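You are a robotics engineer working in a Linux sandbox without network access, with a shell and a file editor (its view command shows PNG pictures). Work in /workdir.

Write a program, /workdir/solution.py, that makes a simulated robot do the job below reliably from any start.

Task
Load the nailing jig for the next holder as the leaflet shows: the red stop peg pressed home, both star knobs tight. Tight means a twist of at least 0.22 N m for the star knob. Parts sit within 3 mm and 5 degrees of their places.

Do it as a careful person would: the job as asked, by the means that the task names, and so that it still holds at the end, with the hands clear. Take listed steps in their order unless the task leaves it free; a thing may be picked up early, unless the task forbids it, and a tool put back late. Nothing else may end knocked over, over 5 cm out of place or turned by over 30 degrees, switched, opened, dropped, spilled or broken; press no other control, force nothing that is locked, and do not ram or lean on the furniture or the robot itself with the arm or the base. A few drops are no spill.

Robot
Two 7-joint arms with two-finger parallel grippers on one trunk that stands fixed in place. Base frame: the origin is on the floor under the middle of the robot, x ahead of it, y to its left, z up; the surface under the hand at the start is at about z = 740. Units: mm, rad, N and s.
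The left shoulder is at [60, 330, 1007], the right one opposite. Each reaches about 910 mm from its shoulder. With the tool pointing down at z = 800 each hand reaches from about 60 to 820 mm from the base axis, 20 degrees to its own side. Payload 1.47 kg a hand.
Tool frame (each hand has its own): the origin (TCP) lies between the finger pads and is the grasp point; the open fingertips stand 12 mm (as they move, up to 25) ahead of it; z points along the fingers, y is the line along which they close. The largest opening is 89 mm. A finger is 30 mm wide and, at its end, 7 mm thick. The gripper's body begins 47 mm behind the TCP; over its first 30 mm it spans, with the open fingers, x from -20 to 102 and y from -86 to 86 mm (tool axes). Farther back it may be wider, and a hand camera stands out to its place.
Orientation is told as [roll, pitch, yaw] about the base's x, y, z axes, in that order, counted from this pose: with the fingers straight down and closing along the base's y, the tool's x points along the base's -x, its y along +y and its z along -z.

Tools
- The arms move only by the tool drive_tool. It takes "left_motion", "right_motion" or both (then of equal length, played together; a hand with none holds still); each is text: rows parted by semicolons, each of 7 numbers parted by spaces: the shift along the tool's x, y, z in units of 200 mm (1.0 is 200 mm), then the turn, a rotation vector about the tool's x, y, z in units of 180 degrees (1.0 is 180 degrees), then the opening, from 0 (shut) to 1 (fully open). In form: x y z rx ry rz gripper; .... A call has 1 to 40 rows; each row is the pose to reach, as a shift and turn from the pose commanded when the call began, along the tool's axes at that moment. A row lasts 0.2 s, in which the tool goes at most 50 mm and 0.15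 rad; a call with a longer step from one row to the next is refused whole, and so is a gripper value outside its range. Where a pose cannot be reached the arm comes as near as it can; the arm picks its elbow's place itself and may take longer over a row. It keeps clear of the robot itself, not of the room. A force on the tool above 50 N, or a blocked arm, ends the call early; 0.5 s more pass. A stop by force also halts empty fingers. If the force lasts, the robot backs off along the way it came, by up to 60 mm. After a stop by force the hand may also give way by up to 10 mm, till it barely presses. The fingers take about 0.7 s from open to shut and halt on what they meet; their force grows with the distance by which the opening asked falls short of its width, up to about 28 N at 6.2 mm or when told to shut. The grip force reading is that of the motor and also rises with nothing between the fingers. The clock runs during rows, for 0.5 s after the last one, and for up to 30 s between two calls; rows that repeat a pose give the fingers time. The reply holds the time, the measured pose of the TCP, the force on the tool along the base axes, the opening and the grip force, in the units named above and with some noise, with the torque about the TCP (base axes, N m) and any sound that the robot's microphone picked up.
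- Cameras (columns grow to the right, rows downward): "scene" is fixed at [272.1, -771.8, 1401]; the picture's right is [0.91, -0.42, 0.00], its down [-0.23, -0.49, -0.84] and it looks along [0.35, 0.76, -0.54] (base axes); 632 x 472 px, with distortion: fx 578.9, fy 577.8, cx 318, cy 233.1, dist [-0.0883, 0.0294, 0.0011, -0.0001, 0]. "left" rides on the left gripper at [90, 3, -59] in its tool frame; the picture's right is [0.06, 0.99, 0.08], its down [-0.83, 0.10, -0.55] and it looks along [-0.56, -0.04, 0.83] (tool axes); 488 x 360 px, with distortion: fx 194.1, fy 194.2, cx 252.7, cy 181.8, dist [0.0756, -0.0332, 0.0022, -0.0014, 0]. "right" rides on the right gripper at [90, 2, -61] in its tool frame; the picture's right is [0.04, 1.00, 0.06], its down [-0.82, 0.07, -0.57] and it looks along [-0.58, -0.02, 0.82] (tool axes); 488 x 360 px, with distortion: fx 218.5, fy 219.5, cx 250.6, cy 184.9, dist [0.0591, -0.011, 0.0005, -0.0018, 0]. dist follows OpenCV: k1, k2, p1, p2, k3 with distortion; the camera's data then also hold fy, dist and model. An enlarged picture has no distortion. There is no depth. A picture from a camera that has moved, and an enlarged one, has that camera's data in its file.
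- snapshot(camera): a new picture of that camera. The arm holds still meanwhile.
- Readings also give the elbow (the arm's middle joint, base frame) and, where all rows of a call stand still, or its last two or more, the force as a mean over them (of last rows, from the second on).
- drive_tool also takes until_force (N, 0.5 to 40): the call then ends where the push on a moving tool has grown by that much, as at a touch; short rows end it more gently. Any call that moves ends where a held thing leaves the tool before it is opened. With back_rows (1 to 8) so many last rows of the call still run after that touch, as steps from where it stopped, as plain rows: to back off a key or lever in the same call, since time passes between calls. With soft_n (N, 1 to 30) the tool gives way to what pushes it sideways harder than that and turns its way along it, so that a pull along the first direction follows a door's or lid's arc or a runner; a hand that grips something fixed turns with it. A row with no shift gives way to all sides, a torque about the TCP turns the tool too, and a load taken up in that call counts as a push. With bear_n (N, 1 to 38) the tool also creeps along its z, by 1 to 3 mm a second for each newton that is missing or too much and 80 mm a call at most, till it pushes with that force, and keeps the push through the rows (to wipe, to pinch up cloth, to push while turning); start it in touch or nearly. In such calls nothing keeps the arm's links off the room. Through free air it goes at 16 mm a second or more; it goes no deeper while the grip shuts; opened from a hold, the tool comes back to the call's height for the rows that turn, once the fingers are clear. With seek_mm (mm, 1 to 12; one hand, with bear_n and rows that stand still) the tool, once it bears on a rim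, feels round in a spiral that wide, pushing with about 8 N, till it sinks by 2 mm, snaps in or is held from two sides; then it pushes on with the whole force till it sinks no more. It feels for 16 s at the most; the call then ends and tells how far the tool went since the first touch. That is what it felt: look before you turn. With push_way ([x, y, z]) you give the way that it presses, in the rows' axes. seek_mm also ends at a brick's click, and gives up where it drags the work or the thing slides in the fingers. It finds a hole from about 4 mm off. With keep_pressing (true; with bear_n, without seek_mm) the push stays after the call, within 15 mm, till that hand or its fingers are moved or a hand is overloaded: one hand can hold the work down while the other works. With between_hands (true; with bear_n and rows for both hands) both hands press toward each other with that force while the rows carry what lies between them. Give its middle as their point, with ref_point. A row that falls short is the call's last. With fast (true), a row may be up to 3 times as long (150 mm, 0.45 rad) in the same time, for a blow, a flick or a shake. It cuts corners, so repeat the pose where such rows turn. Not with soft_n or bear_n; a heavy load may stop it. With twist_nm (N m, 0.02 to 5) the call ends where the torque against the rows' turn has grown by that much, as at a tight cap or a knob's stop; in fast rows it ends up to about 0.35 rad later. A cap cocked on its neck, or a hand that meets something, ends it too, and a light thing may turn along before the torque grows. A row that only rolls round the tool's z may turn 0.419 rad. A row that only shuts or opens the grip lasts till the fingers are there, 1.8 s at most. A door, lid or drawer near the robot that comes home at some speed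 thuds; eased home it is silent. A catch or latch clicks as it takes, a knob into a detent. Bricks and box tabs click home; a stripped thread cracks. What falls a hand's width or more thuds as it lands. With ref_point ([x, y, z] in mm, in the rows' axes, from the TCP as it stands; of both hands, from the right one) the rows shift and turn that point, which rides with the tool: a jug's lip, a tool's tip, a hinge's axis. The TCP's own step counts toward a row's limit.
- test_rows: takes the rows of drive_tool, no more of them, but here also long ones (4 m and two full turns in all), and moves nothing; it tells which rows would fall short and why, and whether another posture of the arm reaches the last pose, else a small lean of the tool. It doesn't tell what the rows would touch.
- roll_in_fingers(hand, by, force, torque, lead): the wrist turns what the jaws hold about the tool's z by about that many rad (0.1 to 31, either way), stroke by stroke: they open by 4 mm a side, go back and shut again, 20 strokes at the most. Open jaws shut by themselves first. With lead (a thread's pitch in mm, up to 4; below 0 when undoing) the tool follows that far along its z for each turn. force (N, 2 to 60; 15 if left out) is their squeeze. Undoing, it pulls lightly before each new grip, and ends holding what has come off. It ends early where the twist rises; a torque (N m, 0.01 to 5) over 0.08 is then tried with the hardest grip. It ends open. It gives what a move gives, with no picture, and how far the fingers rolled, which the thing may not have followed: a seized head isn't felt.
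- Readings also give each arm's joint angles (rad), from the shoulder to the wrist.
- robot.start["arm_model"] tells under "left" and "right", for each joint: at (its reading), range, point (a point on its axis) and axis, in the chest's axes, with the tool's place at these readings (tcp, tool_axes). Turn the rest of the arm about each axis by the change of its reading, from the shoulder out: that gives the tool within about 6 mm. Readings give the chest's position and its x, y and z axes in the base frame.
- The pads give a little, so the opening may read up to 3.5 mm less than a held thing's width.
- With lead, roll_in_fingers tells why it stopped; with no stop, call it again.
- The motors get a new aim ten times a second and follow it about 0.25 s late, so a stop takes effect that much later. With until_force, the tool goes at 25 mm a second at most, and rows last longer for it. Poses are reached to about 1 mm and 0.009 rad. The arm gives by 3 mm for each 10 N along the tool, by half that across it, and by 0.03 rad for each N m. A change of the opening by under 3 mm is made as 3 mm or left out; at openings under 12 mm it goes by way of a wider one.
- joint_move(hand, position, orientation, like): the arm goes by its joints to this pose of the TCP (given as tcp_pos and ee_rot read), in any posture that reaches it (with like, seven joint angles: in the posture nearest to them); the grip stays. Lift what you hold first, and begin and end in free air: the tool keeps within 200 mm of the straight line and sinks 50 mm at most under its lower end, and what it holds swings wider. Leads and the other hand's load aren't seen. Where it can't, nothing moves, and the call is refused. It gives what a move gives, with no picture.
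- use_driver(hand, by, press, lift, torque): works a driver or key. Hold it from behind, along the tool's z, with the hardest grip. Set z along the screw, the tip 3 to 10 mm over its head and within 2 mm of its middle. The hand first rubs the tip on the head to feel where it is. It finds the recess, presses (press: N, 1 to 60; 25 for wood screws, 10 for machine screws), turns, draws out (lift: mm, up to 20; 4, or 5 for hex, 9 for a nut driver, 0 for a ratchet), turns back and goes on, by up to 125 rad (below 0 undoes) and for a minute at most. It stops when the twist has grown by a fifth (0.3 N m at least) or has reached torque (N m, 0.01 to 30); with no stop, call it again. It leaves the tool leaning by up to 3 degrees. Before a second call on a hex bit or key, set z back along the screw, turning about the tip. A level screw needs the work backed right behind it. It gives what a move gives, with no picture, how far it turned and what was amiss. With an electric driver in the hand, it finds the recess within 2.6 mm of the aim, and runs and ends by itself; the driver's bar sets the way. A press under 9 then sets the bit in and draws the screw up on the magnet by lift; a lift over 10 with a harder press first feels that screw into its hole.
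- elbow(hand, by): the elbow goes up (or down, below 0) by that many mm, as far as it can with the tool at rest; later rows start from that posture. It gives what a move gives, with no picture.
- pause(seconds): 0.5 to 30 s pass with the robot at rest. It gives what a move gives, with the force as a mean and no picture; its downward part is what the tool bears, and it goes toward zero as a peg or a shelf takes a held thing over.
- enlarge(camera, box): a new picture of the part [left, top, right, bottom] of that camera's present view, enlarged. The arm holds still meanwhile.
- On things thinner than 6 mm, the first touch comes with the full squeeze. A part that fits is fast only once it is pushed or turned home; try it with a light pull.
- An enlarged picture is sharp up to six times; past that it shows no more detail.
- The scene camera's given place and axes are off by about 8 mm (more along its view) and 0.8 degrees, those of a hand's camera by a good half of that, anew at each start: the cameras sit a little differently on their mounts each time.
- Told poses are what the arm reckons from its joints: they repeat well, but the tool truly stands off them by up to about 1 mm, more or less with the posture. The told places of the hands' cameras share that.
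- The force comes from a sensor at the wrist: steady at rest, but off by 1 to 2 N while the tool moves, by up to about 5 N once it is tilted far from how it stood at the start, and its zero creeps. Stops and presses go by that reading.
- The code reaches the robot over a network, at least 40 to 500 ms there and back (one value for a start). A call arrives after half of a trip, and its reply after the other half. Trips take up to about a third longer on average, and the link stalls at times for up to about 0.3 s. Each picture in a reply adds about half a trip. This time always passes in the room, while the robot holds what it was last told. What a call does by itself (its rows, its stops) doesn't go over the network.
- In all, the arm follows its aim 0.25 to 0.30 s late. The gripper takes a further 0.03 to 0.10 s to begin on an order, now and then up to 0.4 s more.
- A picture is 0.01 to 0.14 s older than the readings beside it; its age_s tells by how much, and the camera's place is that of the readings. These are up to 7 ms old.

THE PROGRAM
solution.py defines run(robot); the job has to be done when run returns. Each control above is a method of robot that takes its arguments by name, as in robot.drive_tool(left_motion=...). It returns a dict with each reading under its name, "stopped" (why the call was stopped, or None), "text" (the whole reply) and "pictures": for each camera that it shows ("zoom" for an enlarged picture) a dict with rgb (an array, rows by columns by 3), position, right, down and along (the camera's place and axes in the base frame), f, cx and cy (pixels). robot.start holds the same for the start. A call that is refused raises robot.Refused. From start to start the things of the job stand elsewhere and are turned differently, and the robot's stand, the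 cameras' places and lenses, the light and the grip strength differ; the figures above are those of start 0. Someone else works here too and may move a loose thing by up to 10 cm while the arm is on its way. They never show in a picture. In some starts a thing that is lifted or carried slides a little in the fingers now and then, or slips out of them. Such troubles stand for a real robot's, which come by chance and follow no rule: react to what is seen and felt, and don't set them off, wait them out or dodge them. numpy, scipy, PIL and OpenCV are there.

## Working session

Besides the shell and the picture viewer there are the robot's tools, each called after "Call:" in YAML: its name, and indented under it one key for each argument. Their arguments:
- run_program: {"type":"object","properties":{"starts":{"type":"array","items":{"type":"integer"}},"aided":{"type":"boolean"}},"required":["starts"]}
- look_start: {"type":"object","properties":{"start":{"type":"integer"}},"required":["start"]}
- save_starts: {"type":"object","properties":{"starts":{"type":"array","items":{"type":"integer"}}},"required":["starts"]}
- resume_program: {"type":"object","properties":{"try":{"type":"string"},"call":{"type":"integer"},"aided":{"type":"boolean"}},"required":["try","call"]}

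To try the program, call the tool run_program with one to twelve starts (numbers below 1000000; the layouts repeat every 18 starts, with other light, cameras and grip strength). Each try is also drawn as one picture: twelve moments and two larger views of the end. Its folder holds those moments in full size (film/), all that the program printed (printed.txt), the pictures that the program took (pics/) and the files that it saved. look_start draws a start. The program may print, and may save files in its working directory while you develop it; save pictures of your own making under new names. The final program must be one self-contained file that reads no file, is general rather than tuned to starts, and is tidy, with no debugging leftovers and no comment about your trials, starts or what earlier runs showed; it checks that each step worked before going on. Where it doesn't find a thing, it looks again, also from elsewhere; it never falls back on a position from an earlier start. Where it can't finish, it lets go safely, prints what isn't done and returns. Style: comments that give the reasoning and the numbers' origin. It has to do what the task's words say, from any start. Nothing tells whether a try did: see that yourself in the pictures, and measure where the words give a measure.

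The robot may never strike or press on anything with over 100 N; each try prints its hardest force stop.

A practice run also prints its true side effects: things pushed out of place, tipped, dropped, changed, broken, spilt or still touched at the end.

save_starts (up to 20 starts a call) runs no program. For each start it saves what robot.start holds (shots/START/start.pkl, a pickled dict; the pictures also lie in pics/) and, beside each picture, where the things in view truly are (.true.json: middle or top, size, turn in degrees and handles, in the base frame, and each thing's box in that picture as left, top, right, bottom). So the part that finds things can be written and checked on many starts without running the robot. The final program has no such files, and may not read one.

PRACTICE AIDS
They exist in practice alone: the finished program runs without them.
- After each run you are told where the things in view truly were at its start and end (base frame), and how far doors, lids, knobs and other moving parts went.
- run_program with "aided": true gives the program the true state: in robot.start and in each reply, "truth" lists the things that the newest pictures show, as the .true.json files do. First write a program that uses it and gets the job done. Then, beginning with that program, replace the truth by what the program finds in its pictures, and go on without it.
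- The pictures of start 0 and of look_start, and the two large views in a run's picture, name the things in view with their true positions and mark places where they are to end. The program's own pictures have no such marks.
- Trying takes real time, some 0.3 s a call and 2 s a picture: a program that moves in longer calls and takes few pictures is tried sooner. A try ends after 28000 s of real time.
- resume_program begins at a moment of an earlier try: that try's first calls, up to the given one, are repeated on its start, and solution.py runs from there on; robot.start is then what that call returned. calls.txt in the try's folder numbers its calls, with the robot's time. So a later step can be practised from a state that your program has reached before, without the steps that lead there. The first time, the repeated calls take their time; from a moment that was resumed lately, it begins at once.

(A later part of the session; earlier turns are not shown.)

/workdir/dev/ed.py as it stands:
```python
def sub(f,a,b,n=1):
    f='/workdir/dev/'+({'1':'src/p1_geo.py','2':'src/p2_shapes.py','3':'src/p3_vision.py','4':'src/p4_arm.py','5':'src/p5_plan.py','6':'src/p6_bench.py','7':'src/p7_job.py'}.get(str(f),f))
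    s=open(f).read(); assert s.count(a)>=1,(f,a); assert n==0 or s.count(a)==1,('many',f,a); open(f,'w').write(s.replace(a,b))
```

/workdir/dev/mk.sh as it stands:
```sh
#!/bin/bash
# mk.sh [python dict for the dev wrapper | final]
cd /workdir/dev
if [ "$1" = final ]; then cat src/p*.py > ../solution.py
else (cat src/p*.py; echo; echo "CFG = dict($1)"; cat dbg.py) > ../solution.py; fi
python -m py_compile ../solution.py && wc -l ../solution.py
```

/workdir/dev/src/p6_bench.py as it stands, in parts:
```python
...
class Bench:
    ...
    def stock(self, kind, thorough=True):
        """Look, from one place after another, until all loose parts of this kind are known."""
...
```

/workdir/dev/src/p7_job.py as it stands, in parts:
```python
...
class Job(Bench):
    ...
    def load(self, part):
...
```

```bash
cd /workdir/dev && cat src/p5_plan.py; sed -n 265,282p src/p6_bench.py; cat dbg.py; cat lg.sh
```

```text
# --------------------------------------------------------------------------
# The leaflet, and ways to bring a part to its seat
# --------------------------------------------------------------------------
def side_seat(side):
    return side_frame(side) @ shift(-0.4, side * 4.2, 45.42) @ turn(EY, -SIDE_TAPER) @ UPRIGHT


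# Seats are in the jig's frame. From hover mm above its seat, clear of what guides it, a part goes
# down by touch, until the force; it is in if it stops at most short mm above the seat.
Part = namedtuple("Part", "name kind seat hover force short")
GUIDE_LEVEL = SIDE_TOP + SLAT_THICK + 1.2  # the slats' edges are not quite level
PARTS = [
    Part("core", "core", np.eye(4), 42, 10, 2.5),
    Part("far side slat", "side", side_seat(1), 38, 5, 2.5),
    Part("near side slat", "side", side_seat(-1), 38, 5, 2.5),
    Part("face slat", "face", shift(0, 0, SIDE_TOP + SLAT_THICK / 2 + 0.4), 20, 5, 2.5),
    Part("stop peg", "peg", shift(*PEG_HOLE, 0), 17, 8, 9.0),
    Part("nail guide", "guide", shift(0, 0, GUIDE_LEVEL), 18, 6, 2.5),
    Part("left knob", "knob", shift(-STUD_X, 0, GUIDE_LEVEL + GUIDE_THICK), 13, 4, 9.5),
    Part("right knob", "knob", shift(STUD_X, 0, GUIDE_LEVEL + GUIDE_THICK), 13, 4, 9.5),
]

# The turns that leave a part looking the same.
TURNS = {
    "core": [np.eye(4)], "guide": [np.eye(4)],
    "side": [np.eye(4), turn(EX, 180)], "face": [np.eye(4), turn(EX, 180)],
    "knob": [turn(EZ, yaw) for yaw in range(0, 360, 60)],
    "peg": [turn(EZ, yaw) for yaw in range(0, 360, 30)],
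}

STEEPEST = 62.0                            # a hand tilted further would lie on the table
Grip = namedtuple("Grip", "cost tool width")       # the tool's pose in the part's frame
Way = namedtuple("Way", "arm grip pose opening")   # the part's pose, and the opening to come and go
Stroke = namedtuple("Stroke", "arm start track dragging")      # of shut fingers that shift a part


def back(tool, distance):
    return tool @ shift(0, 0, -distance)


def pinches(kind, s):
    """Where the fingertips may stand on a part of scale s: (cost, place, width).

    The place's z points to the hand, and the fingers close along its y. Deep pinches near the
    middle cost least; the dear ones serve a part that has fallen over.
    """
    below, flank = turn(EX, 180), turn(EX, -90)

    def across(half, taper, x):
        """A tapered part meets the pads at their edge, 14.6 mm from their middle."""
        return 2 * (half * s - np.tan(np.radians(taper)) * (x - 14.6))

    if kind in ("core", "guide"):
        base, length, width = (CORE_BODY, 80.8, CORE_HANDLE) if kind == "core" else (GUIDE_THICK, 48, GUIDE_HANDLE)
        for up in (3.5, 6, 8.5, 11):
            yield 3 + up / 5, shift(0, 0, base * s + up) @ turn(EZ, 90), length * s
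            for x in (0, -18, 18) if kind == "core" else (0,):
                yield up / 5 + abs(x) / 12, shift(x, 0, base * s + up), width * s
    if kind == "core":
        for x in (-42, 0, 42):
            yield 4, below @ shift(x, 0, -20), across(33.43, TAPER, x)
            for side in (-1, 1):
                ledge = shift(x, side * (33.43 * s - 13), CORE_BODY * s / 2) @ turn(EX, -side * 90)
                yield 4, turn(EZ, -side * TAPER) @ ledge, CORE_BODY * s
    if kind == "guide":
        for x in (25, 45):
            yield 4 + x / 25, below @ shift(x, 0, -9), across(41.5, TAPER, x)
    if kind in ("side", "face"):
        half, taper = (SIDE_HALF, SIDE_TAPER) if kind == "side" else (FACE_HALF, TAPER)
        for x in (0, -22, 22, -48, 48, -70, 70):
            for depth in (22, 17, 12):
                place = turn(EZ, -taper) @ shift(x, half * s - depth, 0) @ flank
                yield abs(x) / 25 + (22 - depth) / 8, place, SLAT_THICK * s
        for x in (0, 10, 14, 18, 22, -45, 45, 62, -70, 70):
            width = across(half, taper, x)
            for cost, beyond in ((0, 2), (1, -1.5), (3, -3)):
                place = shift(x, 0, -SLAT_THICK * s / 2 - beyond)
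                yield cost + (x / 28) ** 2 + max(0, width - 81) / 1.5, place, width
    if kind == "peg":
        yield 0, shift(0, 0, (PEG_TOP - 24) * s), PEG_HEAD * s
        yield 4, shift(0, 0, 22 * s) @ turn(EY, 90) @ shift(0, 0, -8), 18.1 * s
    if kind == "knob":
        for yaw, width in ((0, 35.5), (-10, 37), (10, 37), (-20, 37.8), (20, 37.8), (30, 38)):
            for x, up in ((0, 4), (-5, 4), (5, 4), (0, 9.5)):
                yield abs(yaw) / 6 + abs(x) / 4 + (up - 4) / 4, turn(EZ, yaw) @ shift(x, 0, up), width * s
        yield 4, below @ shift(0, 0, 1.7 - HUB_HIGH * s), HUB_WIDE * s


@lru_cache(maxsize=None)
def grips_on(kind, scale):
    """Each pinch with the camera to either side and the wrist leaning in the pads' plane: that
    gains reach, and lets two hands hold one part. A knob is to be turned, so it is held straight."""
    leans = (0,) if kind == "knob" else (0, -10, 10, -20, 20, -30, 30, 45, 60)
    return [Grip(cost, back(alike @ place @ turn(EZ, side) @ DOWN @ turn(EY, lean), tip_ahead(width)), width)
            for cost, place, width in pinches(kind, scale) if width < WIDEST - 4
            for alike in TURNS[kind] for side in (0, 180) for lean in leans]


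def tilt_of(tool):
    return angle(tool[:3, 2], -EZ)


def strain(arm, tool):
    """What speaks against a pose: a tilted tool, a stretched arm, and a wrist far from the roll
    that has the camera on the robot's side and most of a turn to the right left."""
    x, y, _ = back(tool, 250)[:3, 3] - arm.shoulder
    roll = wrap(yaw_of(tool @ DOWN) - np.degrees(np.arctan2(y, x)) + 45)
    tilt = tilt_of(tool) / 22
    return tilt + tilt ** 2 + max(0.0, np.hypot(x, y) - 600) / 70 + abs(roll) / 180


def on_table(jig, points):
    """The table's front edge runs 245 mm before the jig's middle."""
    return apply(inv(jig.pose), points)[..., 1].min() > -220


def lane(body, ahead):
    """The points of the body's surface in a strip through its middle."""
    points = body.surface(1.5)
    return points[np.abs(np.cross(points - points.mean(0), ahead)[:, 2]) < 3]


class Obstacles:
    """Points, and planes as poses whose z points into the free side."""

    def __init__(self, points, planes=()):
        self.tree, self.planes = cKDTree(points, balanced_tree=False), planes

    def miss(self, points, gap):
        if any(((points - plane[:3, 3]) @ plane[:3, 2]).min() < gap - 0.5 for plane in self.planes):
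            return False
        near = points[np.all((points > self.tree.mins - gap) & (points < self.tree.maxes + gap), axis=1)]
        return not len(near) or self.tree.query(near, distance_upper_bound=gap)[0].min() >= gap

    def let_by(self, arm, tool, opening, gaps=(1.5, 5.0)):
        """The fingers' shape is known well, that of the rest of the hand only roughly."""
        return all(self.miss(apply(tool, points), gap) for points, gap in zip(arm.outline(opening), gaps))


class Ways:
    """How the hands can take a part and bring it to its seat, among the things that stand about."""

    def __init__(self, arms, part, jig, room, table, whim):
        self.arms, self.jig, self.room, self.table = arms, jig, room, table
        self.own = Obstacles(SHAPES[part.kind].surface(1.0) * jig.scale)
        turns = TURNS[part.kind][:1 if part.kind == "side" else None]       # those keep their top edge up
        self.seats = [jig.pose @ scaled(part.seat, jig.scale) @ alike for alike in turns]
        lowest = apply(part.seat, SHAPES[part.kind].corners())[:, 2].min()
        self.rise = max(part.hover, (STUD_TOP - lowest) * jig.scale + 6)     # clear of the studs
        # Whim shuffles grips of about equal cost, so that a new try may go another way.
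        self.grips = [grip._replace(cost=grip.cost + whim()) for grip in grips_on(part.kind, jig.scale)]
        self.best_grips = {}

    def access(self, arm, grip, pose):
        """The way to hold the part at this pose, if the open hand can get there along its fingers
        and the shut one can go straight up."""
        tool = pose @ grip.tool
        if (tilt_of(tool) > STEEPEST
                or not all(self.room.let_by(arm, raised(tool, h), grip.width) for h in (0, 15, 30, 50, 80))
                or arm.posture(raised(tool, 42)) is None):
            return None
        opening = self.opening(arm, grip, lambda tool, opening: self.room.let_by(arm, pose @ tool, opening))
        return Way(arm, grip, pose, opening) if opening and arm.follows([tool, back(tool, 40)]) else None

    def opening(self, arm, grip, lets_by):
        """The widest opening that passes. Shutting fingers also move ahead, into the part."""
        def passes(tool, opening):
            return lets_by(tool, opening) and (holds_it or self.own.let_by(arm, tool, opening))
        holds_it = arm.load and grip is arm.grip
        if passes(grip.tool, min(grip.width + 6, WIDEST)):
            for opening in np.minimum(grip.width + np.array([24, 16, 10]), WIDEST):
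                if all(passes(back(grip.tool, distance), opening) for distance in (0, 12, 25, 45)):
                    return opening
        return None

    def seats_for(self, grip):
        """Held by its very end, a slat would swing in the fingers at the first touch."""
        steady = abs(apply(grip.tool, tip_ahead(grip.width) * EZ)[0]) < 60
        return [seat for seat in self.seats if steady and tilt_of(seat @ grip.tool) < STEEPEST]

    def seat_cost(self, arm, grip):
        return min((strain(arm, seat @ grip.tool) for seat in self.seats_for(grip)), default=np.inf)

    def placing(self, arm, grip):
        seats = sorted(self.seats_for(grip), key=lambda seat: strain(arm, seat @ grip.tool))
        for way in filter(None, (self.access(arm, grip, seat) for seat in seats)):
            if arm.drawn_in(raised(way.pose @ grip.tool, self.rise), 12) is not None:
                return way
        return None

    def last_grips(self, arm):
        """The best few grips with which this arm can seat the part, and what they cost."""
        if arm not in self.best_grips:
            costs = [(grip.cost + self.seat_cost(arm, grip), grip) for grip in self.grips]
            costs = sorted((option for option in costs if option[0] < np.inf), key=FIRST)
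            self.best_grips[arm] = list(islice((option for option in costs if self.placing(arm, option[1])), 60))
        return self.best_grips[arm]

    def passing(self, giver, held, limit=np.inf):
        """The cheapest way, below the limit, in which the other hand can take the part over in
        the air and then seat it: (cost, way)."""
        taker = self.arms[giver is self.arms[0]]
        hand = Obstacles(apply(held.tool, np.concatenate(giver.outline(held.width))))
        # Two arms disagree by up to 3 mm, and the part may slide: a narrow gap costs extra.
        options = [(cost + extra + (angle(held.tool[:3, 2], grip.tool[:3, 2]) / 70) ** 2, gap, grip)
                   for cost, grip in self.last_grips(taker) for extra, gap in ((0, 16.0), (5, 4.0))]
        for cost, gap, grip in sorted(options, key=FIRST):
            opening = cost < limit and self.opening(
                taker, grip, lambda tool, opening: hand.let_by(taker, tool, opening, (gap, gap + 6)))
            pose = self.meeting(giver, held, taker, grip) if opening else None
            if pose is not None:
                return cost, Way(taker, grip, pose, opening)
        return np.inf, None

    def meeting(self, giver, held, taker, grip):
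        """A pose of the part between the arms at which each hand comes from its own side."""
        options = []
        for tilt, bearing, roll in product(range(0, 90, 11), (0, -30, 30), range(0, 360, 15)):
            giving = turn(EZ, bearing) @ turn(EX, -giver.sign * tilt) @ pointing_down(0, 0, 0, roll)
            taking = giving @ inv(held.tool) @ grip.tool
            if taking[2, 2] < 0.05 and taking[1, 2] * taker.sign < 0.05:
                cost = tilt ** 2 + tilt_of(taking) ** 2 + (40 * taking[0, 2]) ** 2 + bearing ** 2
                options.append((cost, giving @ inv(held.tool)))
        points = np.r_[self.own.tree.data, apply(held.tool, np.concatenate(giver.outline(held.width))),
                       apply(grip.tool, np.concatenate(taker.outline(WIDEST)))]
        for _, pose in sorted(options, key=FIRST)[:25]:
            pose[:3, 3] = 540.0, 0.0, 0.0
            pose = raised(pose, self.table + OVER_ALL - apply(pose, points)[:, 2].min())
            if all(arm.posture(back(pose @ tool, d)) is not None
                   for arm, tool in ((giver, held.tool), (taker, grip.tool)) for d in (0, 110)):
                return pose
        return None

    def first_grips(self, pose):
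        return sorted(((grip.cost + strain(arm, pose @ grip.tool), arm, grip) for arm in self.arms
                       for grip in self.grips if tilt_of(pose @ grip.tool) < STEEPEST), key=FIRST)

    def straight(self, pose):
        """The cheapest way to take the part with a grip that can also seat it: (cost, way)."""
        options = [(cost + self.seat_cost(arm, grip), arm, grip) for cost, arm, grip in self.first_grips(pose)]
        for cost, arm, grip in sorted(options, key=FIRST):
            way = cost < np.inf and self.access(arm, grip, pose)
            if way and self.placing(arm, grip):
                return cost, way
        return np.inf, None

    def roundabout(self, pose):
        """The same by way of the other hand. Failing that, any way to take the part, so that it
        can be put down where it is easier to get at."""
        least, best = np.inf, None
        ways = ((cost, self.access(arm, grip, pose)) for cost, arm, grip in self.first_grips(pose))
        for cost, way in islice((option for option in ways if option[1]), 60):
            total = cost + self.passing(way.arm, way.grip, least - cost)[0]
            if best is None or total < least:
                least, best = total, way
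        return least, best

    def freed(self, body, move):
        """Whether a hand could take the part after this move: as it stands now, or toppled flat
        on what is then under its middle. A peg that lies stays so."""
        things, pose = self.room.tree.data, shift(*move) @ body.pose
        flat = pose if body.kind == "peg" else levelled(pose, EZ - unit(move) / 2)
        points = apply(flat @ inv(body.pose), body.surface(3.0))
        under = things[np.linalg.norm((things - points.mean(0) - 8 * unit(move))[:, :2], axis=1) < 2, 2]
        sink = points[:, 2].min() - under.max(initial=self.table)
        poses = [pose, raised(flat, -sink)][:1 + self.room.miss(points + (3 - sink) * EZ, 2)]
        return any(self.access(arm, grip, pose) for pose in poses for _, arm, grip in self.first_grips(pose)[:150])

    def has_room(self, body, move):
        """Whether the part could lie there, not much further off; it may brush along things."""
        points = body.surface(3.0) + move
        return (move[0] < 90 and (move[0] > 0 or on_table(self.jig, points.mean(0)))
                and self.room.miss(0.85 * points + 0.15 * points.mean(0) + 3 * EZ, 0.7))

    def tracks(self, body):
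        """The ways along which the part has room to slide, in steps of 15 mm, the shortest first."""
        axes = 15 * turn(EZ, yaw_of(body.pose))[:3, :2]
        steps = sorted(product((-1, 0, 1), repeat=2), key=np.linalg.norm)
        tracks, tried = [[(0, 0)]], {(0, 0)}
        for track in tracks:
            for cell in map(tuple, np.add(track[-1], steps)):
                if cell not in tried and self.has_room(body, axes @ cell):
                    tracks.append(track + [cell])
                    yield tracks[-1] @ axes.T
                tried.add(cell)

    def stroke(self, hands, track, dragging):
        """The easiest of these hands (arm, pose) that can follow the track with shut fingers."""
        for arm, start in sorted(hands, key=lambda hand: strain(*hand) + hand[1][2, 3] * (not dragging)):
            path = [shift(*move + height * EZ) @ start for height in (0, 60, 30) for move in track]
            if all(self.room.let_by(arm, pose, 0) for pose in path) and arm.follows(path):
                return Stroke(arm, start, track, dragging)
        return None

    def push(self, body, ahead, distance):
        """With the fingertips some 4 mm behind the part, and 8 mm to spare."""
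        points, hands = lane(body, ahead), []
        rear = points[points @ ahead < (points @ ahead).min() + 7]
        for arm, depth, yaw in product(self.arms, (5.5, 3), yaw_of(body.pose) + np.arange(0, 360, 30)):
            tool = back(pointing_down(*rear.mean(0)[:2], rear[:, 2].max() - depth, yaw), tip_ahead(0))
            starts = (shift(*-ahead * distance) @ tool for distance in range(12, 40, 2))
            hands += islice(((arm, start) for start in starts
                             if self.own.let_by(arm, inv(body.pose) @ start, 0, (2.5, 5))), 1)
        return self.stroke(hands, np.linspace(0, (distance + 12) * ahead, 5), False)

    def drag(self, body, track):
        """With the fingertips on top of the part; a hand that leans reaches further."""
        along, hands = turn(EZ, yaw_of(body.pose))[:3, 0], []
        points = lane(body, along)
        for station in np.percentile(points @ along, (50, 20, 80)):
            patch = points[np.abs(points @ along - station) < 4]
            spot = np.r_[patch.mean(0)[:2], patch[:, 2].max()]
            hands += [(arm, back(shift(*spot) @ turn(unit(np.cross(spot - arm.shoulder, EZ)), lean)
                                 @ pointing_down(0, 0, 0, yaw), tip_ahead(0)))
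                      for arm, lean, yaw in product(self.arms, (0, 12, 24, 36), range(0, 360, 15))]
        return self.stroke(hands, track, True)

    def shoving(self, body):
        """The shortest stroke that frees a part which is hemmed in or out of reach. One that lies
        flat is best dragged, as it then keeps its turn and can go round corners; others are pushed."""
        sides = [turn(EZ, yaw_of(body.pose) + bearing)[:3, 0] for bearing in (90, 270, 0, 180)]
        pushes = (self.push(body, ahead, distance) for distance in (15, 30, 45, 62) for ahead in sides
                  if all(self.has_room(body, step * ahead) for step in np.linspace(distance, 5, 5))
                  and self.freed(body, distance * ahead))
        drags = (self.drag(body, track) for track in islice(self.tracks(body), 120) if self.freed(body, track[-1]))
        strokes = chain(pushes, drags) if differ(body.pose, levelled(body.pose), 1, 6) else chain(drags, pushes)
        return next(filter(None, strokes), None)
                                                     (0, 180)):
                pose = shift(0, slot * SLOT_PITCH, SLOT_FLOOR + half) @ turn(EZ, flip) @ turn(EY, taper)
                slat = self.body(kind, rack.pose @ scaled(pose @ UPRIGHT, self.scale))
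                poses = [pose @ shift(x) for pose in leanings(slat) for x in (0, -3, 3)]
                results.append((choose(views, slat, poses, IN_SLOT, self.things(), (2, 1.2, 0.8)), slat))
            score, slat = max(results, key=FIRST)
            if score > SEEN and all(differ(slat.pose, other.pose, 15, 360) for other in self.lying(slat.kind)):
                slat.racked = True
                self.loose.append(slat)

    def is_there(self, arm, body, aside):
        """Look closely at a body that may lie anyhow. Its long edges fit about as well further along,
        end for end, or on those of another thing; so its ends have to show too."""
        leeway = np.ptp(body.shape.corners()[:, 0]) / 5
        views, others, poses = self.look(arm, [body], leeway, 2), self.things(), []
        for pose, yaw in product((body.pose, levelled(body.pose)), (0, 180)):
            body.pose = pose @ turn(EZ, yaw)
            poses += [body.pose, *scan(views, body, grid((leeway, 6, 6), 1.2), others, count=2)]


# ================= development only =================
import pickle, time, os, sys, traceback, json
from PIL import Image
np.set_printoptions(precision=2, suppress=True, linewidth=200)
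DBG = dict(n=0, k=0, rgbs=[], truth=None, last=None, ev=[])
_print = print
_LOG = open('log.txt', 'w')
def print(*a, **k):
    k['file'] = _LOG; _print(*a, **k); _LOG.flush()
    who = sys._getframe(1).f_code.co_name
    if who in ('attempt', 'run', 'give_up') and not str(a[0]).startswith('=='): DBG['ev'].append('#%d %s' % (DBG['n'], ' '.join(map(str, a))[:110]))
_call = Arm.call
def _dcall(self, name, **kw):
    DBG['n'] += 1
    try: r = _call(self, name, **kw)
    except Exception as e:
        if isinstance(e, Trouble): DBG['ev'].append('#%d SLIP at %s' % (DBG['n'], self.tool[:3, 3].round()))
        print('   #%d RAISED' % DBG['n'], name, kw.get('position'), self.tool[:3, 3], e); raise
    if r.get('truth'): DBG['truth'] = r['truth']
    if name not in ('enlarge', 'snapshot'):
        ex = [l for l in r['text'].split('\n') if not l.startswith(('left_', 'right_', 'chest', 'time', 'left joints', 'right joints', 'truth'))]
        f = sys._getframe(1); who = []
        while f and len(who) < 4:
            who.append(f.f_code.co_name); f = f.f_back
        T = self.tool
        if 'leant' in r['text']: DBG['ev'].append('#%d LEANT' % DBG['n'])
        if 'left the tool' in r['text']: DBG['ev'].append('#%d SLIP at %s' % (DBG['n'], T[:3, 3].round()))
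        print('   #%d t%.0f %s %s' % (DBG['n'], r['time'], self.side[0], '<'.join(who)), T[:3, 3].round(1), 'yaw %.1f tilt %.1f' % (yaw_of(T @ DOWN), tilt_of(T)), 'F', self.read('ft_force'), 'M', self.read('moment'), 'op', self.opening, 'gf', float(self.read('gripper_force')),
              {k: v for k, v in kw.items() if not k.endswith('motion') and k not in ('hand', 'position', 'orientation', 'like')} or '', ' | '.join(ex).replace('the force on the tool changed by as much as was asked; the commanded pose now lies on the row\'s line, as far along as the tool got', 'TOUCH'))
    return r
Arm.call = _dcall
def _kind(b):
    return next((k for k, s in SHAPES.items() if s is b.shape), 'fingers')
def _draw(views, bodies, others, tag):
    ims = []
    for v in views[:4]:
        im = np.ascontiguousarray((255 * (v.rgb / 255) ** .8).astype(np.uint8))
        for b in bodies:
            for p in v.visible(b, [*bodies, *others], 2.5)[2]:
                cv2.circle(im, (int(p[0] * 16), int(p[1] * 16)), 7, (0, 255, 255), -1, cv2.LINE_AA, 4)
        ims.append(im[::-1, ::-1])
    DBG['k'] += 1
    os.makedirs('ov', exist_ok=True)
    name = 'ov/%03d_%s.jpg' % (DBG['n'], tag)
    Image.fromarray(np.concatenate(ims, 1)).save(name, quality=88)
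    return name
def _world(b):
    return (b.arm.tool @ b.pose) if b.arm else b.pose
_choose = choose
def choose(views, body, poses, uncertain, others=(), *a, **k):
    p0 = body.pose
    who = sys._getframe(1).f_code.co_name
    if who == 'gauge':
        who = DBG['who']
        if body.kind == 'jig':
            s = _choose(views, body, poses, uncertain, others, *a, **k)
            print('  fit #%d gauge jig %.2f' % (DBG['n'], s), 'at', body.pose[:3, 3].round(1), 'yaw %.2f' % yaw_of(body.pose))
            return s
    if who not in ('find_resting', 'find_racked', 'calibrate', 'scour', 'find_block') and CFG.get('dump', 1):
        os.makedirs('dump', exist_ok=True); DBG['rgbs'] = [id(v.rgb) for v in views]
        _P(open('dump/%03d_%s_%s.pkl' % (DBG['n'], who, _kind(body)), 'wb')).dump(dict(views=views, body=body, poses=poses, uncertain=uncertain, others=list(others), a=a, k=k))
    s = _choose(views, body, poses, uncertain, others, *a, **k)
    if who not in ('find_resting', '<listcomp>') and not (who in ('find_racked', 'scour') and s < .3):
        d = six_of(inv(p0) @ body.pose); W = _world(body)
        print('  see #%d %s %s %.2f' % (DBG['n'], who, _kind(body), s), 'at', W[:3, 3].round(1), 'yaw %.1f' % yaw_of(W), 'moved', d[:3], np.degrees(d[3:]), _draw(views, [body], others, '%s_%s_%d' % (who, _kind(body), DBG['k'])))
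        DBG.setdefault('log', []).append((DBG['n'], who, _kind(body), s))
    return s
_fit = fit
def fit(views, free, others=(), *a, **k):
    p0 = {b: b.pose for b in free}
    r = _fit(views, free, others, *a, **k)
    who = sys._getframe(1).f_code.co_name
    if who not in ('choose', 'gauge'):
        for b in free:
            d = six_of(inv(p0[b]) @ b.pose); W = _world(b)
            print('  fit #%d %s %s %.2f' % (DBG['n'], who, _kind(b), support(views[:3], b, [*free, *others])), 'at', W[:3, 3].round(1), 'yaw %.2f s %.4f' % (yaw_of(W), b.scale), 'moved', d[:3], np.degrees(d[3:]))
        if who != 'gauge': _draw(views, list(free), others, '%s_fit' % who)
    return r

class _P(pickle.Pickler):
    def persistent_id(self, o):
        if isinstance(o, Shape):
            for k, s in SHAPES.items():
                if s is o: return 'S:' + k
        if o is DBG['robot']: return 'robot'
        if isinstance(o, type) and o.__name__ in ('Job', 'Arm', 'Body', 'Shape', 'Part', 'View', 'Bench', 'Grip', 'Way'): return 'C:' + o.__name__
        if isinstance(o, np.ndarray) and o.ndim == 3 and o.shape[0] >= 360 and o.shape[2] == 3:
            if o.dtype != np.uint8: return 'none'
            return ('png', cv2.imencode('.jpg', o, [cv2.IMWRITE_JPEG_QUALITY, 99, cv2.IMWRITE_JPEG_SAMPLING_FACTOR, cv2.IMWRITE_JPEG_SAMPLING_FACTOR_444])[1].tobytes()) if id(o) in DBG['rgbs'] else ('zeros', o.shape)
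class _U(pickle.Unpickler):
    def persistent_load(self, p):
        if p == 'none': return None
        if isinstance(p, tuple): return np.zeros(p[1], np.uint8) if p[0] == 'zeros' else cv2.imdecode(np.frombuffer(p[1], np.uint8), 1)
        return DBG['robot'] if p == 'robot' else SHAPES[p[2:]] if p[0] == 'S' else globals()[p[2:]]
_attempt = Job.attempt
class _Stop(Exception): pass
_NAMES = ['find the jig', 'seat the core', 'seat the far side slat', 'seat the near side slat', 'seat the face slat', 'seat the stop peg', 'press the stop peg home', 'seat the nail guide', 'seat the left knob', 'tighten the left knob', 'seat the right knob', 'tighten the right knob', 'try the left knob again', 'try the right knob again']
def _dattempt(self, name, step):
    if name in _NAMES:
        k = _NAMES.index(name)
        print('== step', k, name, 'call #%d' % DBG['n'], 'cpu %.0f' % time.process_time())
        DBG['rgbs'] = []
        try: _P(open('ck%d_%d.pkl' % (k, DBG['n']), 'wb')).dump((k, DBG['n'], self))
        except Exception as e: print('no checkpoint', e)
        if k >= CFG.get('until', 99): raise _Stop
        DBG['step'] = k
    return _attempt(self, name, step)
Job.attempt = _dattempt
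_gauge = Job.gauge
def _dgauge(self, arm, body, *a):
    DBG['who'] = sys._getframe(1).f_code.co_name
    s = _gauge(self, arm, body, *a); d = six_of(inv(self.anchor) @ self.jig.pose)
    print('  GAUGE #%d %s %s %s %.2f jig' % (DBG['n'], DBG['who'], _kind(body), arm.side[0], s), d[:3], np.degrees(d[3:]), 'body', _world(body)[:3, 3].round(1))
    return s
Job.gauge = _dgauge
_examine = Job.examine
def _dexamine(self, arm, part):
    r = _examine(self, arm, part)
    print('  EXAMINE #%d' % DBG['n'], part.name, r and (r[0], '%.1f' % r[1]))
    DBG.setdefault('ex', []).append('%s %.2f/' % (part.name[:6], DBG['log'][-1][3]) + ('%.1f/%.1f' % (np.linalg.norm(r[0]), r[1]) if r else 'NONE'))
    return r
Job.examine = _dexamine
def _logway(name):
    f = getattr(Ways, name)
    def g(self, *a):
        t = time.process_time(); r = f(self, *a); w = r if name == 'placing' else r[1]
        if sys._getframe(1).f_code.co_name in ('fetch', 'load', 'clear_jig') or name in ('straight', 'roundabout'):
            print('  WAY', name, w and (w.arm.side, 'cost %.1f' % w.grip.cost, 'w %.1f op %.1f' % (w.grip.width, w.opening), 'tips', apply(w.grip.tool, [0, 0, tip_ahead(w.grip.width)]).round(1), 'tilt %.0f yaw %.0f' % (tilt_of(w.pose @ w.grip.tool), yaw_of(w.pose @ w.grip.tool @ DOWN))), 'cpu %.1f' % (time.process_time() - t))
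        return r
    setattr(Ways, name, g)
for _n in ('straight', 'roundabout', 'placing', 'passing'): _logway(_n)
_relief = relief
def relief(views, heights):
    os.makedirs('dump', exist_ok=True); DBG['rgbs'] = [id(v.rgb) for v in views]
    L = sys._getframe(1).f_locals
    _P(open('dump/%03d_relief_%s.pkl' % (DBG['n'], L['kind']), 'wb')).dump(dict(views=views, heights=heights, job=L['self'], kind=L['kind']))
    return _relief(views, heights)
exec(CFG.get('extra', ''))
def run(robot):
    DBG['robot'] = robot
    if CFG.get('resume'):
        first, DBG['n'], job = _U(open(CFG['resume'], 'rb')).load()
        job.left.readings.update(robot.start); job.__dict__.setdefault('anchor', job.jig and job.jig.pose)
    else:
        job = Job(robot)
    DBG['job'] = job
    try: (globals().get('_instead') or Job.run)(job)
    except _Stop: pass
    except Exception:
        DBG['ev'].append('CRASH ' + traceback.format_exc()[-200:]); print('==', traceback.format_exc())
    try: _P(open('ckE_%d.pkl' % DBG['n'], 'wb')).dump((99, DBG['n'], job))
    except Exception as e: print('no checkpoint', e)
    _print('steps', 14 - len(list(job.steps())), 'calls', DBG['n'], 'cpu %.0f' % time.process_time(), '|', ' | '.join(DBG['ev']))
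    print('== SUMMARY steps', 14 - len(list(job.steps())), ' | '.join(DBG['ev']), '||', '; '.join(DBG.get('ex', [])))
#!/bin/bash
# lg.sh run from to : compact log between call numbers
awk -v a=$2 -v b=$3 '{ if (match($0,/#[0-9]+/)) n=substr($0,RSTART+1,RLENGTH-1)+0; if (n>=a && n<=b && $0 !~ /SUMMARY/) print }' /workdir/runs/$1*/log.txt | grep -v "^  fit.*${4:-.}" | sed -E 's/drive<//; s/<(load|attempt|<lambda>|_dattempt)//g; s/ov\/[^ ]*//; s/ +/ /g; s/\[ /[/g; s/ \]/]/g; s/\{.until_force.: ([0-9.]+)\}/uf\1/; s/stopped in row ([0-9]+) \((left|right) hand\):/r\1/; s/ M \[[^]]*\]//; s/ gf [0-9.-]+//' | cut -c1-${W:-210}
```

```bash
cd /workdir/dev && rm -rf src_v11 && cp -r src src_v11 && cat ed.py && grep -n "shaken" src/*.py dbg.py x_*.py
```

```text
def sub(f,a,b,n=1):
    f='/workdir/dev/'+({'1':'src/p1_geo.py','2':'src/p2_shapes.py','3':'src/p3_vision.py','4':'src/p4_arm.py','5':'src/p5_plan.py','6':'src/p6_bench.py','7':'src/p7_job.py'}.get(str(f),f))
    s=open(f).read(); assert s.count(a)>=1,(f,a); assert n==0 or s.count(a)==1,('many',f,a); open(f,'w').write(s.replace(a,b))
src/p7_job.py:12:        self.shaken = False                # something has fallen or jammed since the jig was examined
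src/p7_job.py:180:        self.shaken = True
src/p7_job.py:250:        self.shaken = False
src/p7_job.py:277:            if self.stock(part.kind) and self.shaken:
src/p7_job.py:406:                arm.load, self.shaken = None, True
```

```bash
cd /workdir/dev && python - <<'E'
from ed import sub
sub(7,"self.shaken = False                # something has fallen or jammed since the jig was examined","self.mishap = None                 # the kind that fell or jammed since the jig was examined")
sub(7,"        self.shaken = True\n","        self.mishap = part.kind\n")
sub(7,"        self.shaken = False\n","        self.mishap = None\n")
sub(7,"""            if self.stock(part.kind) and self.shaken:
""","""            found = [self.stock(kind) for kind in dict.fromkeys([self.mishap or part.kind, part.kind])]
            if self.mishap and all(found):
""")
sub(7,"arm.load, self.shaken = None, True","arm.load, self.mishap = None, arm.load.kind")
E
./mk.sh ""
```

```text
2252 ../solution.py
```

Call:
run_program:
  starts: [106,107,108,109,110,111,112,113,114,115,116,117]

```text
start 106: the program ran to its end; ended at 968 s after 402 calls; force stops 0; side effects: none; picture: runs/047_start106/film.png
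truly, at the start (base frame, mm): side slat middle [701.0, 253.0, 771.0], turned -118.0 degrees; side slat middle [663.0, 273.0, 771.0], turned -118.0 degrees; tapered core middle [577.0, -196.0, 769.0], turned -90.0 degrees; face slat middle [738.0, 232.0, 788.0], turned -118.0 degrees; nail guide middle [743.0, -204.0, 755.0], turned -88.0 degrees; stop peg middle [552.0, 140.0, 795.0], turned 79.0 degrees; star knob middle [533.0, 3.0, 750.0], turned -93.0 degrees; star knob middle [507.0, -108.0, 750.0], turned -124.0 degrees; peg block middle [552.0, 140.0, 752.0], turned -49.0 degrees
truly, at the end (base frame, mm): side slat middle [651.0, 7.0, 797.0], turned -85.0 degrees; side slat middle [722.0, 8.0, 797.0], turned -94.0 degrees; tapered core middle [687.0, 7.0, 786.0], turned -89.0 degrees; face slat middle [687.0, 7.0, 832.0], turned -89.0 degrees; nail guide middle [686.0, 7.0, 848.0], turned -90.0 degrees; stop peg middle [628.0, 6.0, 792.0], turned 140.0 degrees; star knob middle [686.0, 74.0, 849.0], turned -100.0 degrees; star knob middle [687.0, -61.0, 849.0], turned -83.0 degrees; peg block middle [552.0, 140.0, 752.0], turned -49.0 degrees; slat stand middle [700.0, 252.0, 753.0], turned -118.0 degrees
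steps 14 calls 402 cpu 195 | #402 The jig is loaded.

start 107: the program ran to its end; ended at 959 s after 404 calls; force stops 0; side effects: none; picture: runs/047_start107/film.png
truly, at the start (base frame, mm): side slat middle [748.0, 257.0, 771.0], turned 75.0 degrees; side slat middle [704.0, 269.0, 771.0], turned 75.0 degrees; tapered core middle [563.0, -223.0, 769.0], turned -87.0 degrees; face slat middle [661.0, 280.0, 789.0], turned -105.0 degrees; nail guide middle [730.0, -235.0, 754.0], turned -67.0 degrees; stop peg middle [531.0, 65.0, 797.0], turned -44.0 degrees; star knob middle [507.0, 8.0, 748.0], turned -118.0 degrees; star knob middle [492.0, -73.0, 748.0], turned -142.0 degrees; peg block middle [531.0, 65.0, 751.0], turned -96.0 degrees; slat stand middle [704.0, 269.0, 752.0], turned -105.0 degrees
truly, at the end (base frame, mm): side slat middle [710.0, 4.0, 798.0], turned -95.0 degrees; side slat middle [635.0, 3.0, 798.0], turned -85.0 degrees; tapered core middle [672.0, 3.0, 787.0], turned -90.0 degrees; face slat middle [673.0, 3.0, 835.0], turned -90.0 degrees; nail guide middle [671.0, 3.0, 853.0], turned -90.0 degrees; stop peg middle [610.0, 3.0, 793.0], turned 14.0 degrees; star knob middle [672.0, 75.0, 853.0], turned 63.0 degrees; star knob middle [672.0, -69.0, 853.0], turned 3.0 degrees; peg block middle [531.0, 65.0, 751.0], turned -96.0 degrees; slat stand middle [704.0, 269.0, 752.0], turned -105.0 degrees
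steps 14 calls 404 cpu 177 | #404 The jig is loaded.

start 108: the program ran to its end; ended at 971 s after 399 calls; force stops 0; side effects: none; picture: runs/047_start108/film.png
truly, at the start (base frame, mm): side slat middle [616.0, 279.0, 772.0], turned -78.0 degrees; side slat middle [572.0, 270.0, 772.0], turned -78.0 degrees; tapered core middle [560.0, -251.0, 769.0], turned -83.0 degrees; face slat middle [661.0, 287.0, 790.0], turned -78.0 degrees; nail guide middle [689.0, -293.0, 754.0], turned -99.0 degrees; stop peg middle [476.0, 114.0, 797.0], turned 86.0 degrees; star knob middle [465.0, 6.0, 748.0], turned -91.0 degrees; star knob middle [467.0, -121.0, 748.0], turned -114.0 degrees; peg block middle [476.0, 114.0, 751.0], turned -60.0 degrees
truly, at the end (base frame, mm): side slat middle [615.0, -4.0, 799.0], turned -87.0 degrees; side slat middle [690.0, -5.0, 799.0], turned -96.0 degrees; tapered core middle [652.0, -4.0, 787.0], turned -91.0 degrees; face slat middle [652.0, -4.0, 836.0], turned -92.0 degrees; nail guide middle [651.0, -4.0, 854.0], turned -92.0 degrees; stop peg middle [590.0, -3.0, 793.0], turned 144.0 degrees; star knob middle [654.0, 68.0, 855.0], turned -21.0 degrees; star knob middle [650.0, -78.0, 855.0], turned -33.0 degrees; peg block middle [476.0, 114.0, 751.0], turned -60.0 degrees; slat stand middle [616.0, 278.0, 752.0], turned -78.0 degrees
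steps 14 calls 399 cpu 173 | #399 The jig is loaded.

start 109: the program ran to its end; ended at 974 s after 400 calls; force stops 0; side effects: none; picture: runs/047_start109/film.png
truly, at the start (base frame, mm): side slat middle [597.0, 304.0, 772.0], turned -70.0 degrees; side slat middle [638.0, 318.0, 772.0], turned 110.0 degrees; tapered core middle [535.0, -209.0, 769.0], turned -56.0 degrees; face slat middle [556.0, 289.0, 789.0], turned 110.0 degrees; nail guide middle [708.0, -209.0, 755.0], turned -99.0 degrees; stop peg middle [509.0, 168.0, 796.0], turned -156.0 degrees; star knob middle [491.0, -23.0, 750.0], turned -94.0 degrees; star knob middle [506.0, -111.0, 750.0], turned -90.0 degrees; peg block middle [509.0, 168.0, 752.0], turned -61.0 degrees; slat stand middle [597.0, 303.0, 753.0], turned -70.0 degrees
truly, at the end (base frame, mm): side slat middle [635.0, 30.0, 798.0], turned -84.0 degrees; side slat middle [708.0, 31.0, 798.0], turned -94.0 degrees; tapered core middle [671.0, 29.0, 787.0], turned -89.0 degrees; face slat middle [671.0, 31.0, 833.0], turned -89.0 degrees; nail guide middle [671.0, 30.0, 850.0], turned -89.0 degrees; stop peg middle [612.0, 28.0, 793.0], turned -97.0 degrees; star knob middle [670.0, 99.0, 851.0], turned -39.0 degrees; star knob middle [673.0, -40.0, 851.0], turned -58.0 degrees; peg block middle [509.0, 168.0, 752.0], turned -61.0 degrees; slat stand middle [597.0, 303.0, 753.0], turned -70.0 degrees
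steps 14 calls 400 cpu 179 | #400 The jig is loaded.

start 110: the program ran to its end; ended at 1173 s after 416 calls; force stops 0; side effects: none; picture: runs/047_start110/film.png
truly, at the start (base frame, mm): side slat middle [583.0, 296.0, 774.0], turned -87.0 degrees; side slat middle [539.0, 294.0, 774.0], turned -87.0 degrees; tapered core middle [518.0, -234.0, 771.0], turned -81.0 degrees; face slat middle [628.0, 297.0, 791.0], turned -87.0 degrees; nail guide middle [727.0, -285.0, 756.0], turned -84.0 degrees; stop peg middle [482.0, 123.0, 799.0], turned -17.0 degrees; star knob middle [482.0, -19.0, 751.0], turned -91.0 degrees; star knob middle [604.0, -230.0, 751.0], turned -105.0 degrees; peg block middle [482.0, 123.0, 753.0], turned -126.0 degrees
truly, at the end (base frame, mm): side slat middle [620.0, 10.0, 801.0], turned -85.0 degrees; side slat middle [695.0, 11.0, 801.0], turned -94.0 degrees; tapered core middle [657.0, 11.0, 789.0], turned -89.0 degrees; face slat middle [658.0, 11.0, 837.0], turned -89.0 degrees; nail guide middle [656.0, 10.0, 854.0], turned -90.0 degrees; stop peg middle [596.0, 10.0, 795.0], turned 43.0 degrees; star knob middle [656.0, 81.0, 855.0], turned 40.0 degrees; star knob middle [658.0, -61.0, 855.0], turned 91.0 degrees; peg block middle [481.0, 123.0, 753.0], turned -126.0 degrees; slat stand middle [583.0, 295.0, 754.0], turned -87.0 degrees
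steps 14 calls 416 cpu 336 | #298 Could not seat the left knob: it is no longer where it was. | #416 The jig is loaded.

start 111: the program ran to its end; ended at 1183 s after 498 calls; force stops 0; side effects: none; picture: runs/047_start111/film.png
truly, at the start (base frame, mm): side slat middle [676.0, 308.0, 765.0], turned 84.0 degrees; side slat middle [590.0, 319.0, 765.0], turned -96.0 degrees; tapered core middle [480.0, -187.0, 763.0], turned -73.0 degrees; face slat middle [633.0, 314.0, 783.0], turned 84.0 degrees; nail guide middle [719.0, -225.0, 749.0], turned -78.0 degrees; stop peg middle [533.0, 88.0, 790.0], turned -179.0 degrees; star knob middle [440.0, -23.0, 743.0], turned -46.0 degrees; star knob middle [597.0, -178.0, 743.0], turned -61.0 degrees; peg block middle [533.0, 88.0, 746.0], turned -55.0 degrees
truly, at the end (base frame, mm): side slat middle [693.0, 27.0, 792.0], turned -94.0 degrees; side slat middle [621.0, 26.0, 792.0], turned -84.0 degrees; tapered core middle [657.0, 26.0, 780.0], turned -89.0 degrees; face slat middle [657.0, 26.0, 827.0], turned -89.0 degrees; nail guide middle [656.0, 26.0, 844.0], turned -89.0 degrees; stop peg middle [597.0, 24.0, 786.0], turned -122.0 degrees; star knob middle [655.0, 95.0, 844.0], turned -56.0 degrees; star knob middle [658.0, -44.0, 844.0], turned -52.0 degrees; peg block middle [533.0, 89.0, 746.0], turned -55.0 degrees; slat stand middle [632.0, 314.0, 747.0], turned -96.0 degrees
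steps 14 calls 498 cpu 273 | #59 Could not seat the core: it is no longer where it was. | #147 SLIP at [591. 343. 843.] | #147 Could not seat the near side slat: it has slipped out of the fingers. | #342 SLIP at [ 718. -225.  806.] | #342 Could not seat the nail guide: it has slipped out of the fingers. | #498 The jig is loaded.

start 112: the program ran to its end; ended at 1002 s after 414 calls; force stops 0; side effects: none; picture: runs/047_start112/film.png
truly, at the start (base frame, mm): side slat middle [673.0, 186.0, 771.0], turned -96.0 degrees; side slat middle [717.0, 180.0, 771.0], turned 84.0 degrees; tapered core middle [517.0, -302.0, 768.0], turned -135.0 degrees; face slat middle [628.0, 191.0, 788.0], turned 84.0 degrees; nail guide middle [709.0, -330.0, 753.0], turned -115.0 degrees; stop peg middle [532.0, 121.0, 796.0], turned 51.0 degrees; star knob middle [492.0, -40.0, 748.0], turned -114.0 degrees; star knob middle [514.0, -137.0, 748.0], turned -91.0 degrees; peg block middle [532.0, 121.0, 750.0], turned -124.0 degrees; slat stand middle [673.0, 185.0, 751.0], turned -96.0 degrees
truly, at the end (base frame, mm): side slat middle [713.0, -71.0, 798.0], turned -101.0 degrees; side slat middle [639.0, -62.0, 798.0], turned -92.0 degrees; tapered core middle [676.0, -67.0, 786.0], turned -96.0 degrees; face slat middle [676.0, -67.0, 834.0], turned -96.0 degrees; nail guide middle [675.0, -67.0, 852.0], turned -97.0 degrees; stop peg middle [614.0, -60.0, 792.0], turned 45.0 degrees; star knob middle [684.0, 4.0, 853.0], turned -44.0 degrees; star knob middle [667.0, -139.0, 853.0], turned -55.0 degrees; peg block middle [532.0, 121.0, 750.0], turned -124.0 degrees; slat stand middle [673.0, 185.0, 751.0], turned -96.0 degrees
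steps 14 calls 414 cpu 255 | #414 The jig is loaded.

start 113: the program ran to its end; ended at 932 s after 394 calls; force stops 0; side effects: none; picture: runs/047_start113/film.png
truly, at the start (base frame, mm): side slat middle [701.0, 236.0, 771.0], turned -91.0 degrees; side slat middle [614.0, 238.0, 771.0], turned -91.0 degrees; tapered core middle [582.0, -315.0, 769.0], turned -107.0 degrees; face slat middle [657.0, 236.0, 788.0], turned -91.0 degrees; nail guide middle [720.0, -287.0, 754.0], turned -79.0 degrees; stop peg middle [486.0, 107.0, 796.0], turned 165.0 degrees; star knob middle [496.0, -23.0, 749.0], turned -81.0 degrees; star knob middle [479.0, -117.0, 749.0], turned -70.0 degrees; peg block middle [486.0, 107.0, 751.0], turned -126.0 degrees
truly, at the end (base frame, mm): side slat middle [701.0, -23.0, 798.0], turned -98.0 degrees; side slat middle [628.0, -19.0, 798.0], turned -88.0 degrees; tapered core middle [664.0, -22.0, 786.0], turned -93.0 degrees; face slat middle [664.0, -21.0, 833.0], turned -93.0 degrees; nail guide middle [663.0, -22.0, 850.0], turned -93.0 degrees; stop peg middle [604.0, -19.0, 792.0], turned 160.0 degrees; star knob middle [668.0, 47.0, 850.0], turned -129.0 degrees; star knob middle [660.0, -91.0, 850.0], turned -136.0 degrees; peg block middle [486.0, 107.0, 751.0], turned -126.0 degrees; slat stand middle [657.0, 236.0, 752.0], turned -91.0 degrees
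steps 14 calls 394 cpu 192 | #394 The jig is loaded.

start 114: the program ran to its end; ended at 973 s after 397 calls; force stops 1, the hardest at 50 N; side effects: none; picture: runs/047_start114/film.png
truly, at the start (base frame, mm): side slat middle [635.0, 257.0, 763.0], turned -79.0 degrees; side slat middle [593.0, 248.0, 763.0], turned -79.0 degrees; tapered core middle [549.0, -179.0, 760.0], turned -98.0 degrees; face slat middle [677.0, 264.0, 780.0], turned -79.0 degrees; nail guide middle [752.0, -173.0, 746.0], turned -70.0 degrees; stop peg middle [478.0, 191.0, 787.0], turned -10.0 degrees; star knob middle [567.0, 68.0, 741.0], turned -103.0 degrees; star knob middle [538.0, -57.0, 741.0], turned -108.0 degrees; peg block middle [478.0, 191.0, 743.0], turned -43.0 degrees; slat stand middle [635.0, 256.0, 744.0], turned -79.0 degrees
truly, at the end (base frame, mm): side slat middle [638.0, 38.0, 789.0], turned -83.0 degrees; side slat middle [709.0, 41.0, 789.0], turned -93.0 degrees; tapered core middle [673.0, 39.0, 778.0], turned -88.0 degrees; face slat middle [673.0, 40.0, 823.0], turned -88.0 degrees; nail guide middle [672.0, 39.0, 840.0], turned -88.0 degrees; stop peg middle [614.0, 37.0, 783.0], turned 52.0 degrees; star knob middle [676.0, -29.0, 841.0], turned 83.0 degrees; star knob middle [670.0, 108.0, 841.0], turned 90.0 degrees; peg block middle [478.0, 191.0, 743.0], turned -43.0 degrees; slat stand middle [635.0, 256.0, 744.0], turned -79.0 degrees
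steps 14 calls 397 cpu 176 | #397 The jig is loaded.

start 115: the program ran to its end; ended at 986 s after 413 calls; force stops 0; side effects: none; picture: runs/047_start115/film.png
truly, at the start (base frame, mm): side slat middle [566.0, 249.0, 776.0], turned -76.0 degrees; side slat middle [648.0, 268.0, 776.0], turned 104.0 degrees; tapered core middle [591.0, -217.0, 773.0], turned -92.0 degrees; face slat middle [607.0, 259.0, 792.0], turned 104.0 degrees; nail guide middle [723.0, -269.0, 759.0], turned -105.0 degrees; stop peg middle [522.0, 34.0, 799.0], turned -29.0 degrees; star knob middle [473.0, -38.0, 754.0], turned -80.0 degrees; star knob middle [497.0, -101.0, 754.0], turned -70.0 degrees; peg block middle [522.0, 34.0, 756.0], turned -64.0 degrees; slat stand middle [607.0, 258.0, 757.0], turned -76.0 degrees
truly, at the end (base frame, mm): side slat middle [713.0, -15.0, 801.0], turned -96.0 degrees; side slat middle [643.0, -14.0, 801.0], turned -87.0 degrees; tapered core middle [678.0, -15.0, 790.0], turned -91.0 degrees; face slat middle [678.0, -15.0, 835.0], turned -91.0 degrees; nail guide middle [678.0, -15.0, 852.0], turned -92.0 degrees; stop peg middle [620.0, -14.0, 796.0], turned -33.0 degrees; star knob middle [676.0, -82.0, 852.0], turned -17.0 degrees; star knob middle [679.0, 52.0, 852.0], turned 102.0 degrees; slat stand middle [606.0, 258.0, 757.0], turned -76.0 degrees; peg block middle [522.0, 34.0, 756.0], turned -64.0 degrees
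steps 14 calls 413 cpu 196 | #297 Could not seat the left knob: it is no longer where it was. | #413 The jig is loaded.

start 116: the program ran to its end; ended at 1101 s after 417 calls; force stops 0; side effects: none; picture: runs/047_start116/film.png
truly, at the start (base frame, mm): side slat middle [634.0, 249.0, 778.0], turned -86.0 degrees; side slat middle [592.0, 246.0, 778.0], turned -86.0 degrees; tapered core middle [541.0, -237.0, 775.0], turned -113.0 degrees; face slat middle [677.0, 250.0, 795.0], turned -86.0 degrees; nail guide middle [682.0, -240.0, 761.0], turned -73.0 degrees; stop peg middle [468.0, 134.0, 802.0], turned 147.0 degrees; star knob middle [503.0, -5.0, 756.0], turned -52.0 degrees; star knob middle [547.0, -31.0, 756.0], turned -86.0 degrees; peg block middle [468.0, 134.0, 758.0], turned -126.0 degrees; slat stand middle [634.0, 248.0, 759.0], turned -86.0 degrees
truly, at the end (base frame, mm): side slat middle [617.0, 6.0, 804.0], turned -85.0 degrees; side slat middle [688.0, 6.0, 804.0], turned -95.0 degrees; tapered core middle [652.0, 6.0, 792.0], turned -90.0 degrees; face slat middle [653.0, 6.0, 838.0], turned -90.0 degrees; nail guide middle [652.0, 6.0, 855.0], turned -90.0 degrees; stop peg middle [593.0, 5.0, 798.0], turned 146.0 degrees; star knob middle [652.0, 73.0, 855.0], turned 96.0 degrees; star knob middle [652.0, -63.0, 855.0], turned 28.0 degrees; peg block middle [468.0, 133.0, 758.0], turned -126.0 degrees; slat stand middle [634.0, 248.0, 759.0], turned -86.0 degrees
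steps 14 calls 417 cpu 196 | #417 The jig is loaded.

start 117: the program ran to its end; ended at 906 s after 397 calls; force stops 0; side effects: none; picture: runs/047_start117/film.png
truly, at the start (base frame, mm): side slat middle [653.0, 180.0, 776.0], turned -112.0 degrees; side slat middle [696.0, 161.0, 776.0], turned 68.0 degrees; tapered core middle [508.0, -288.0, 774.0], turned -95.0 degrees; face slat middle [611.0, 198.0, 795.0], turned 68.0 degrees; nail guide middle [657.0, -292.0, 758.0], turned -90.0 degrees; stop peg middle [511.0, 14.0, 803.0], turned 178.0 degrees; star knob middle [453.0, -52.0, 753.0], turned -105.0 degrees; star knob middle [422.0, -152.0, 753.0], turned -77.0 degrees; peg block middle [511.0, 14.0, 755.0], turned -107.0 degrees; slat stand middle [653.0, 179.0, 756.0], turned -112.0 degrees
truly, at the end (base frame, mm): side slat middle [687.0, -64.0, 804.0], turned -101.0 degrees; side slat middle [609.0, -56.0, 804.0], turned -91.0 degrees; tapered core middle [647.0, -60.0, 792.0], turned -96.0 degrees; face slat middle [648.0, -61.0, 842.0], turned -96.0 degrees; nail guide middle [647.0, -60.0, 860.0], turned -96.0 degrees; stop peg middle [584.0, -54.0, 798.0], turned 169.0 degrees; star knob middle [640.0, -134.0, 861.0], turned -39.0 degrees; star knob middle [655.0, 13.0, 861.0], turned 27.0 degrees; slat stand middle [653.0, 179.0, 756.0], turned -112.0 degrees; peg block middle [511.0, 14.0, 755.0], turned -107.0 degrees
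steps 14 calls 397 cpu 179 | #397 The jig is loaded.
```

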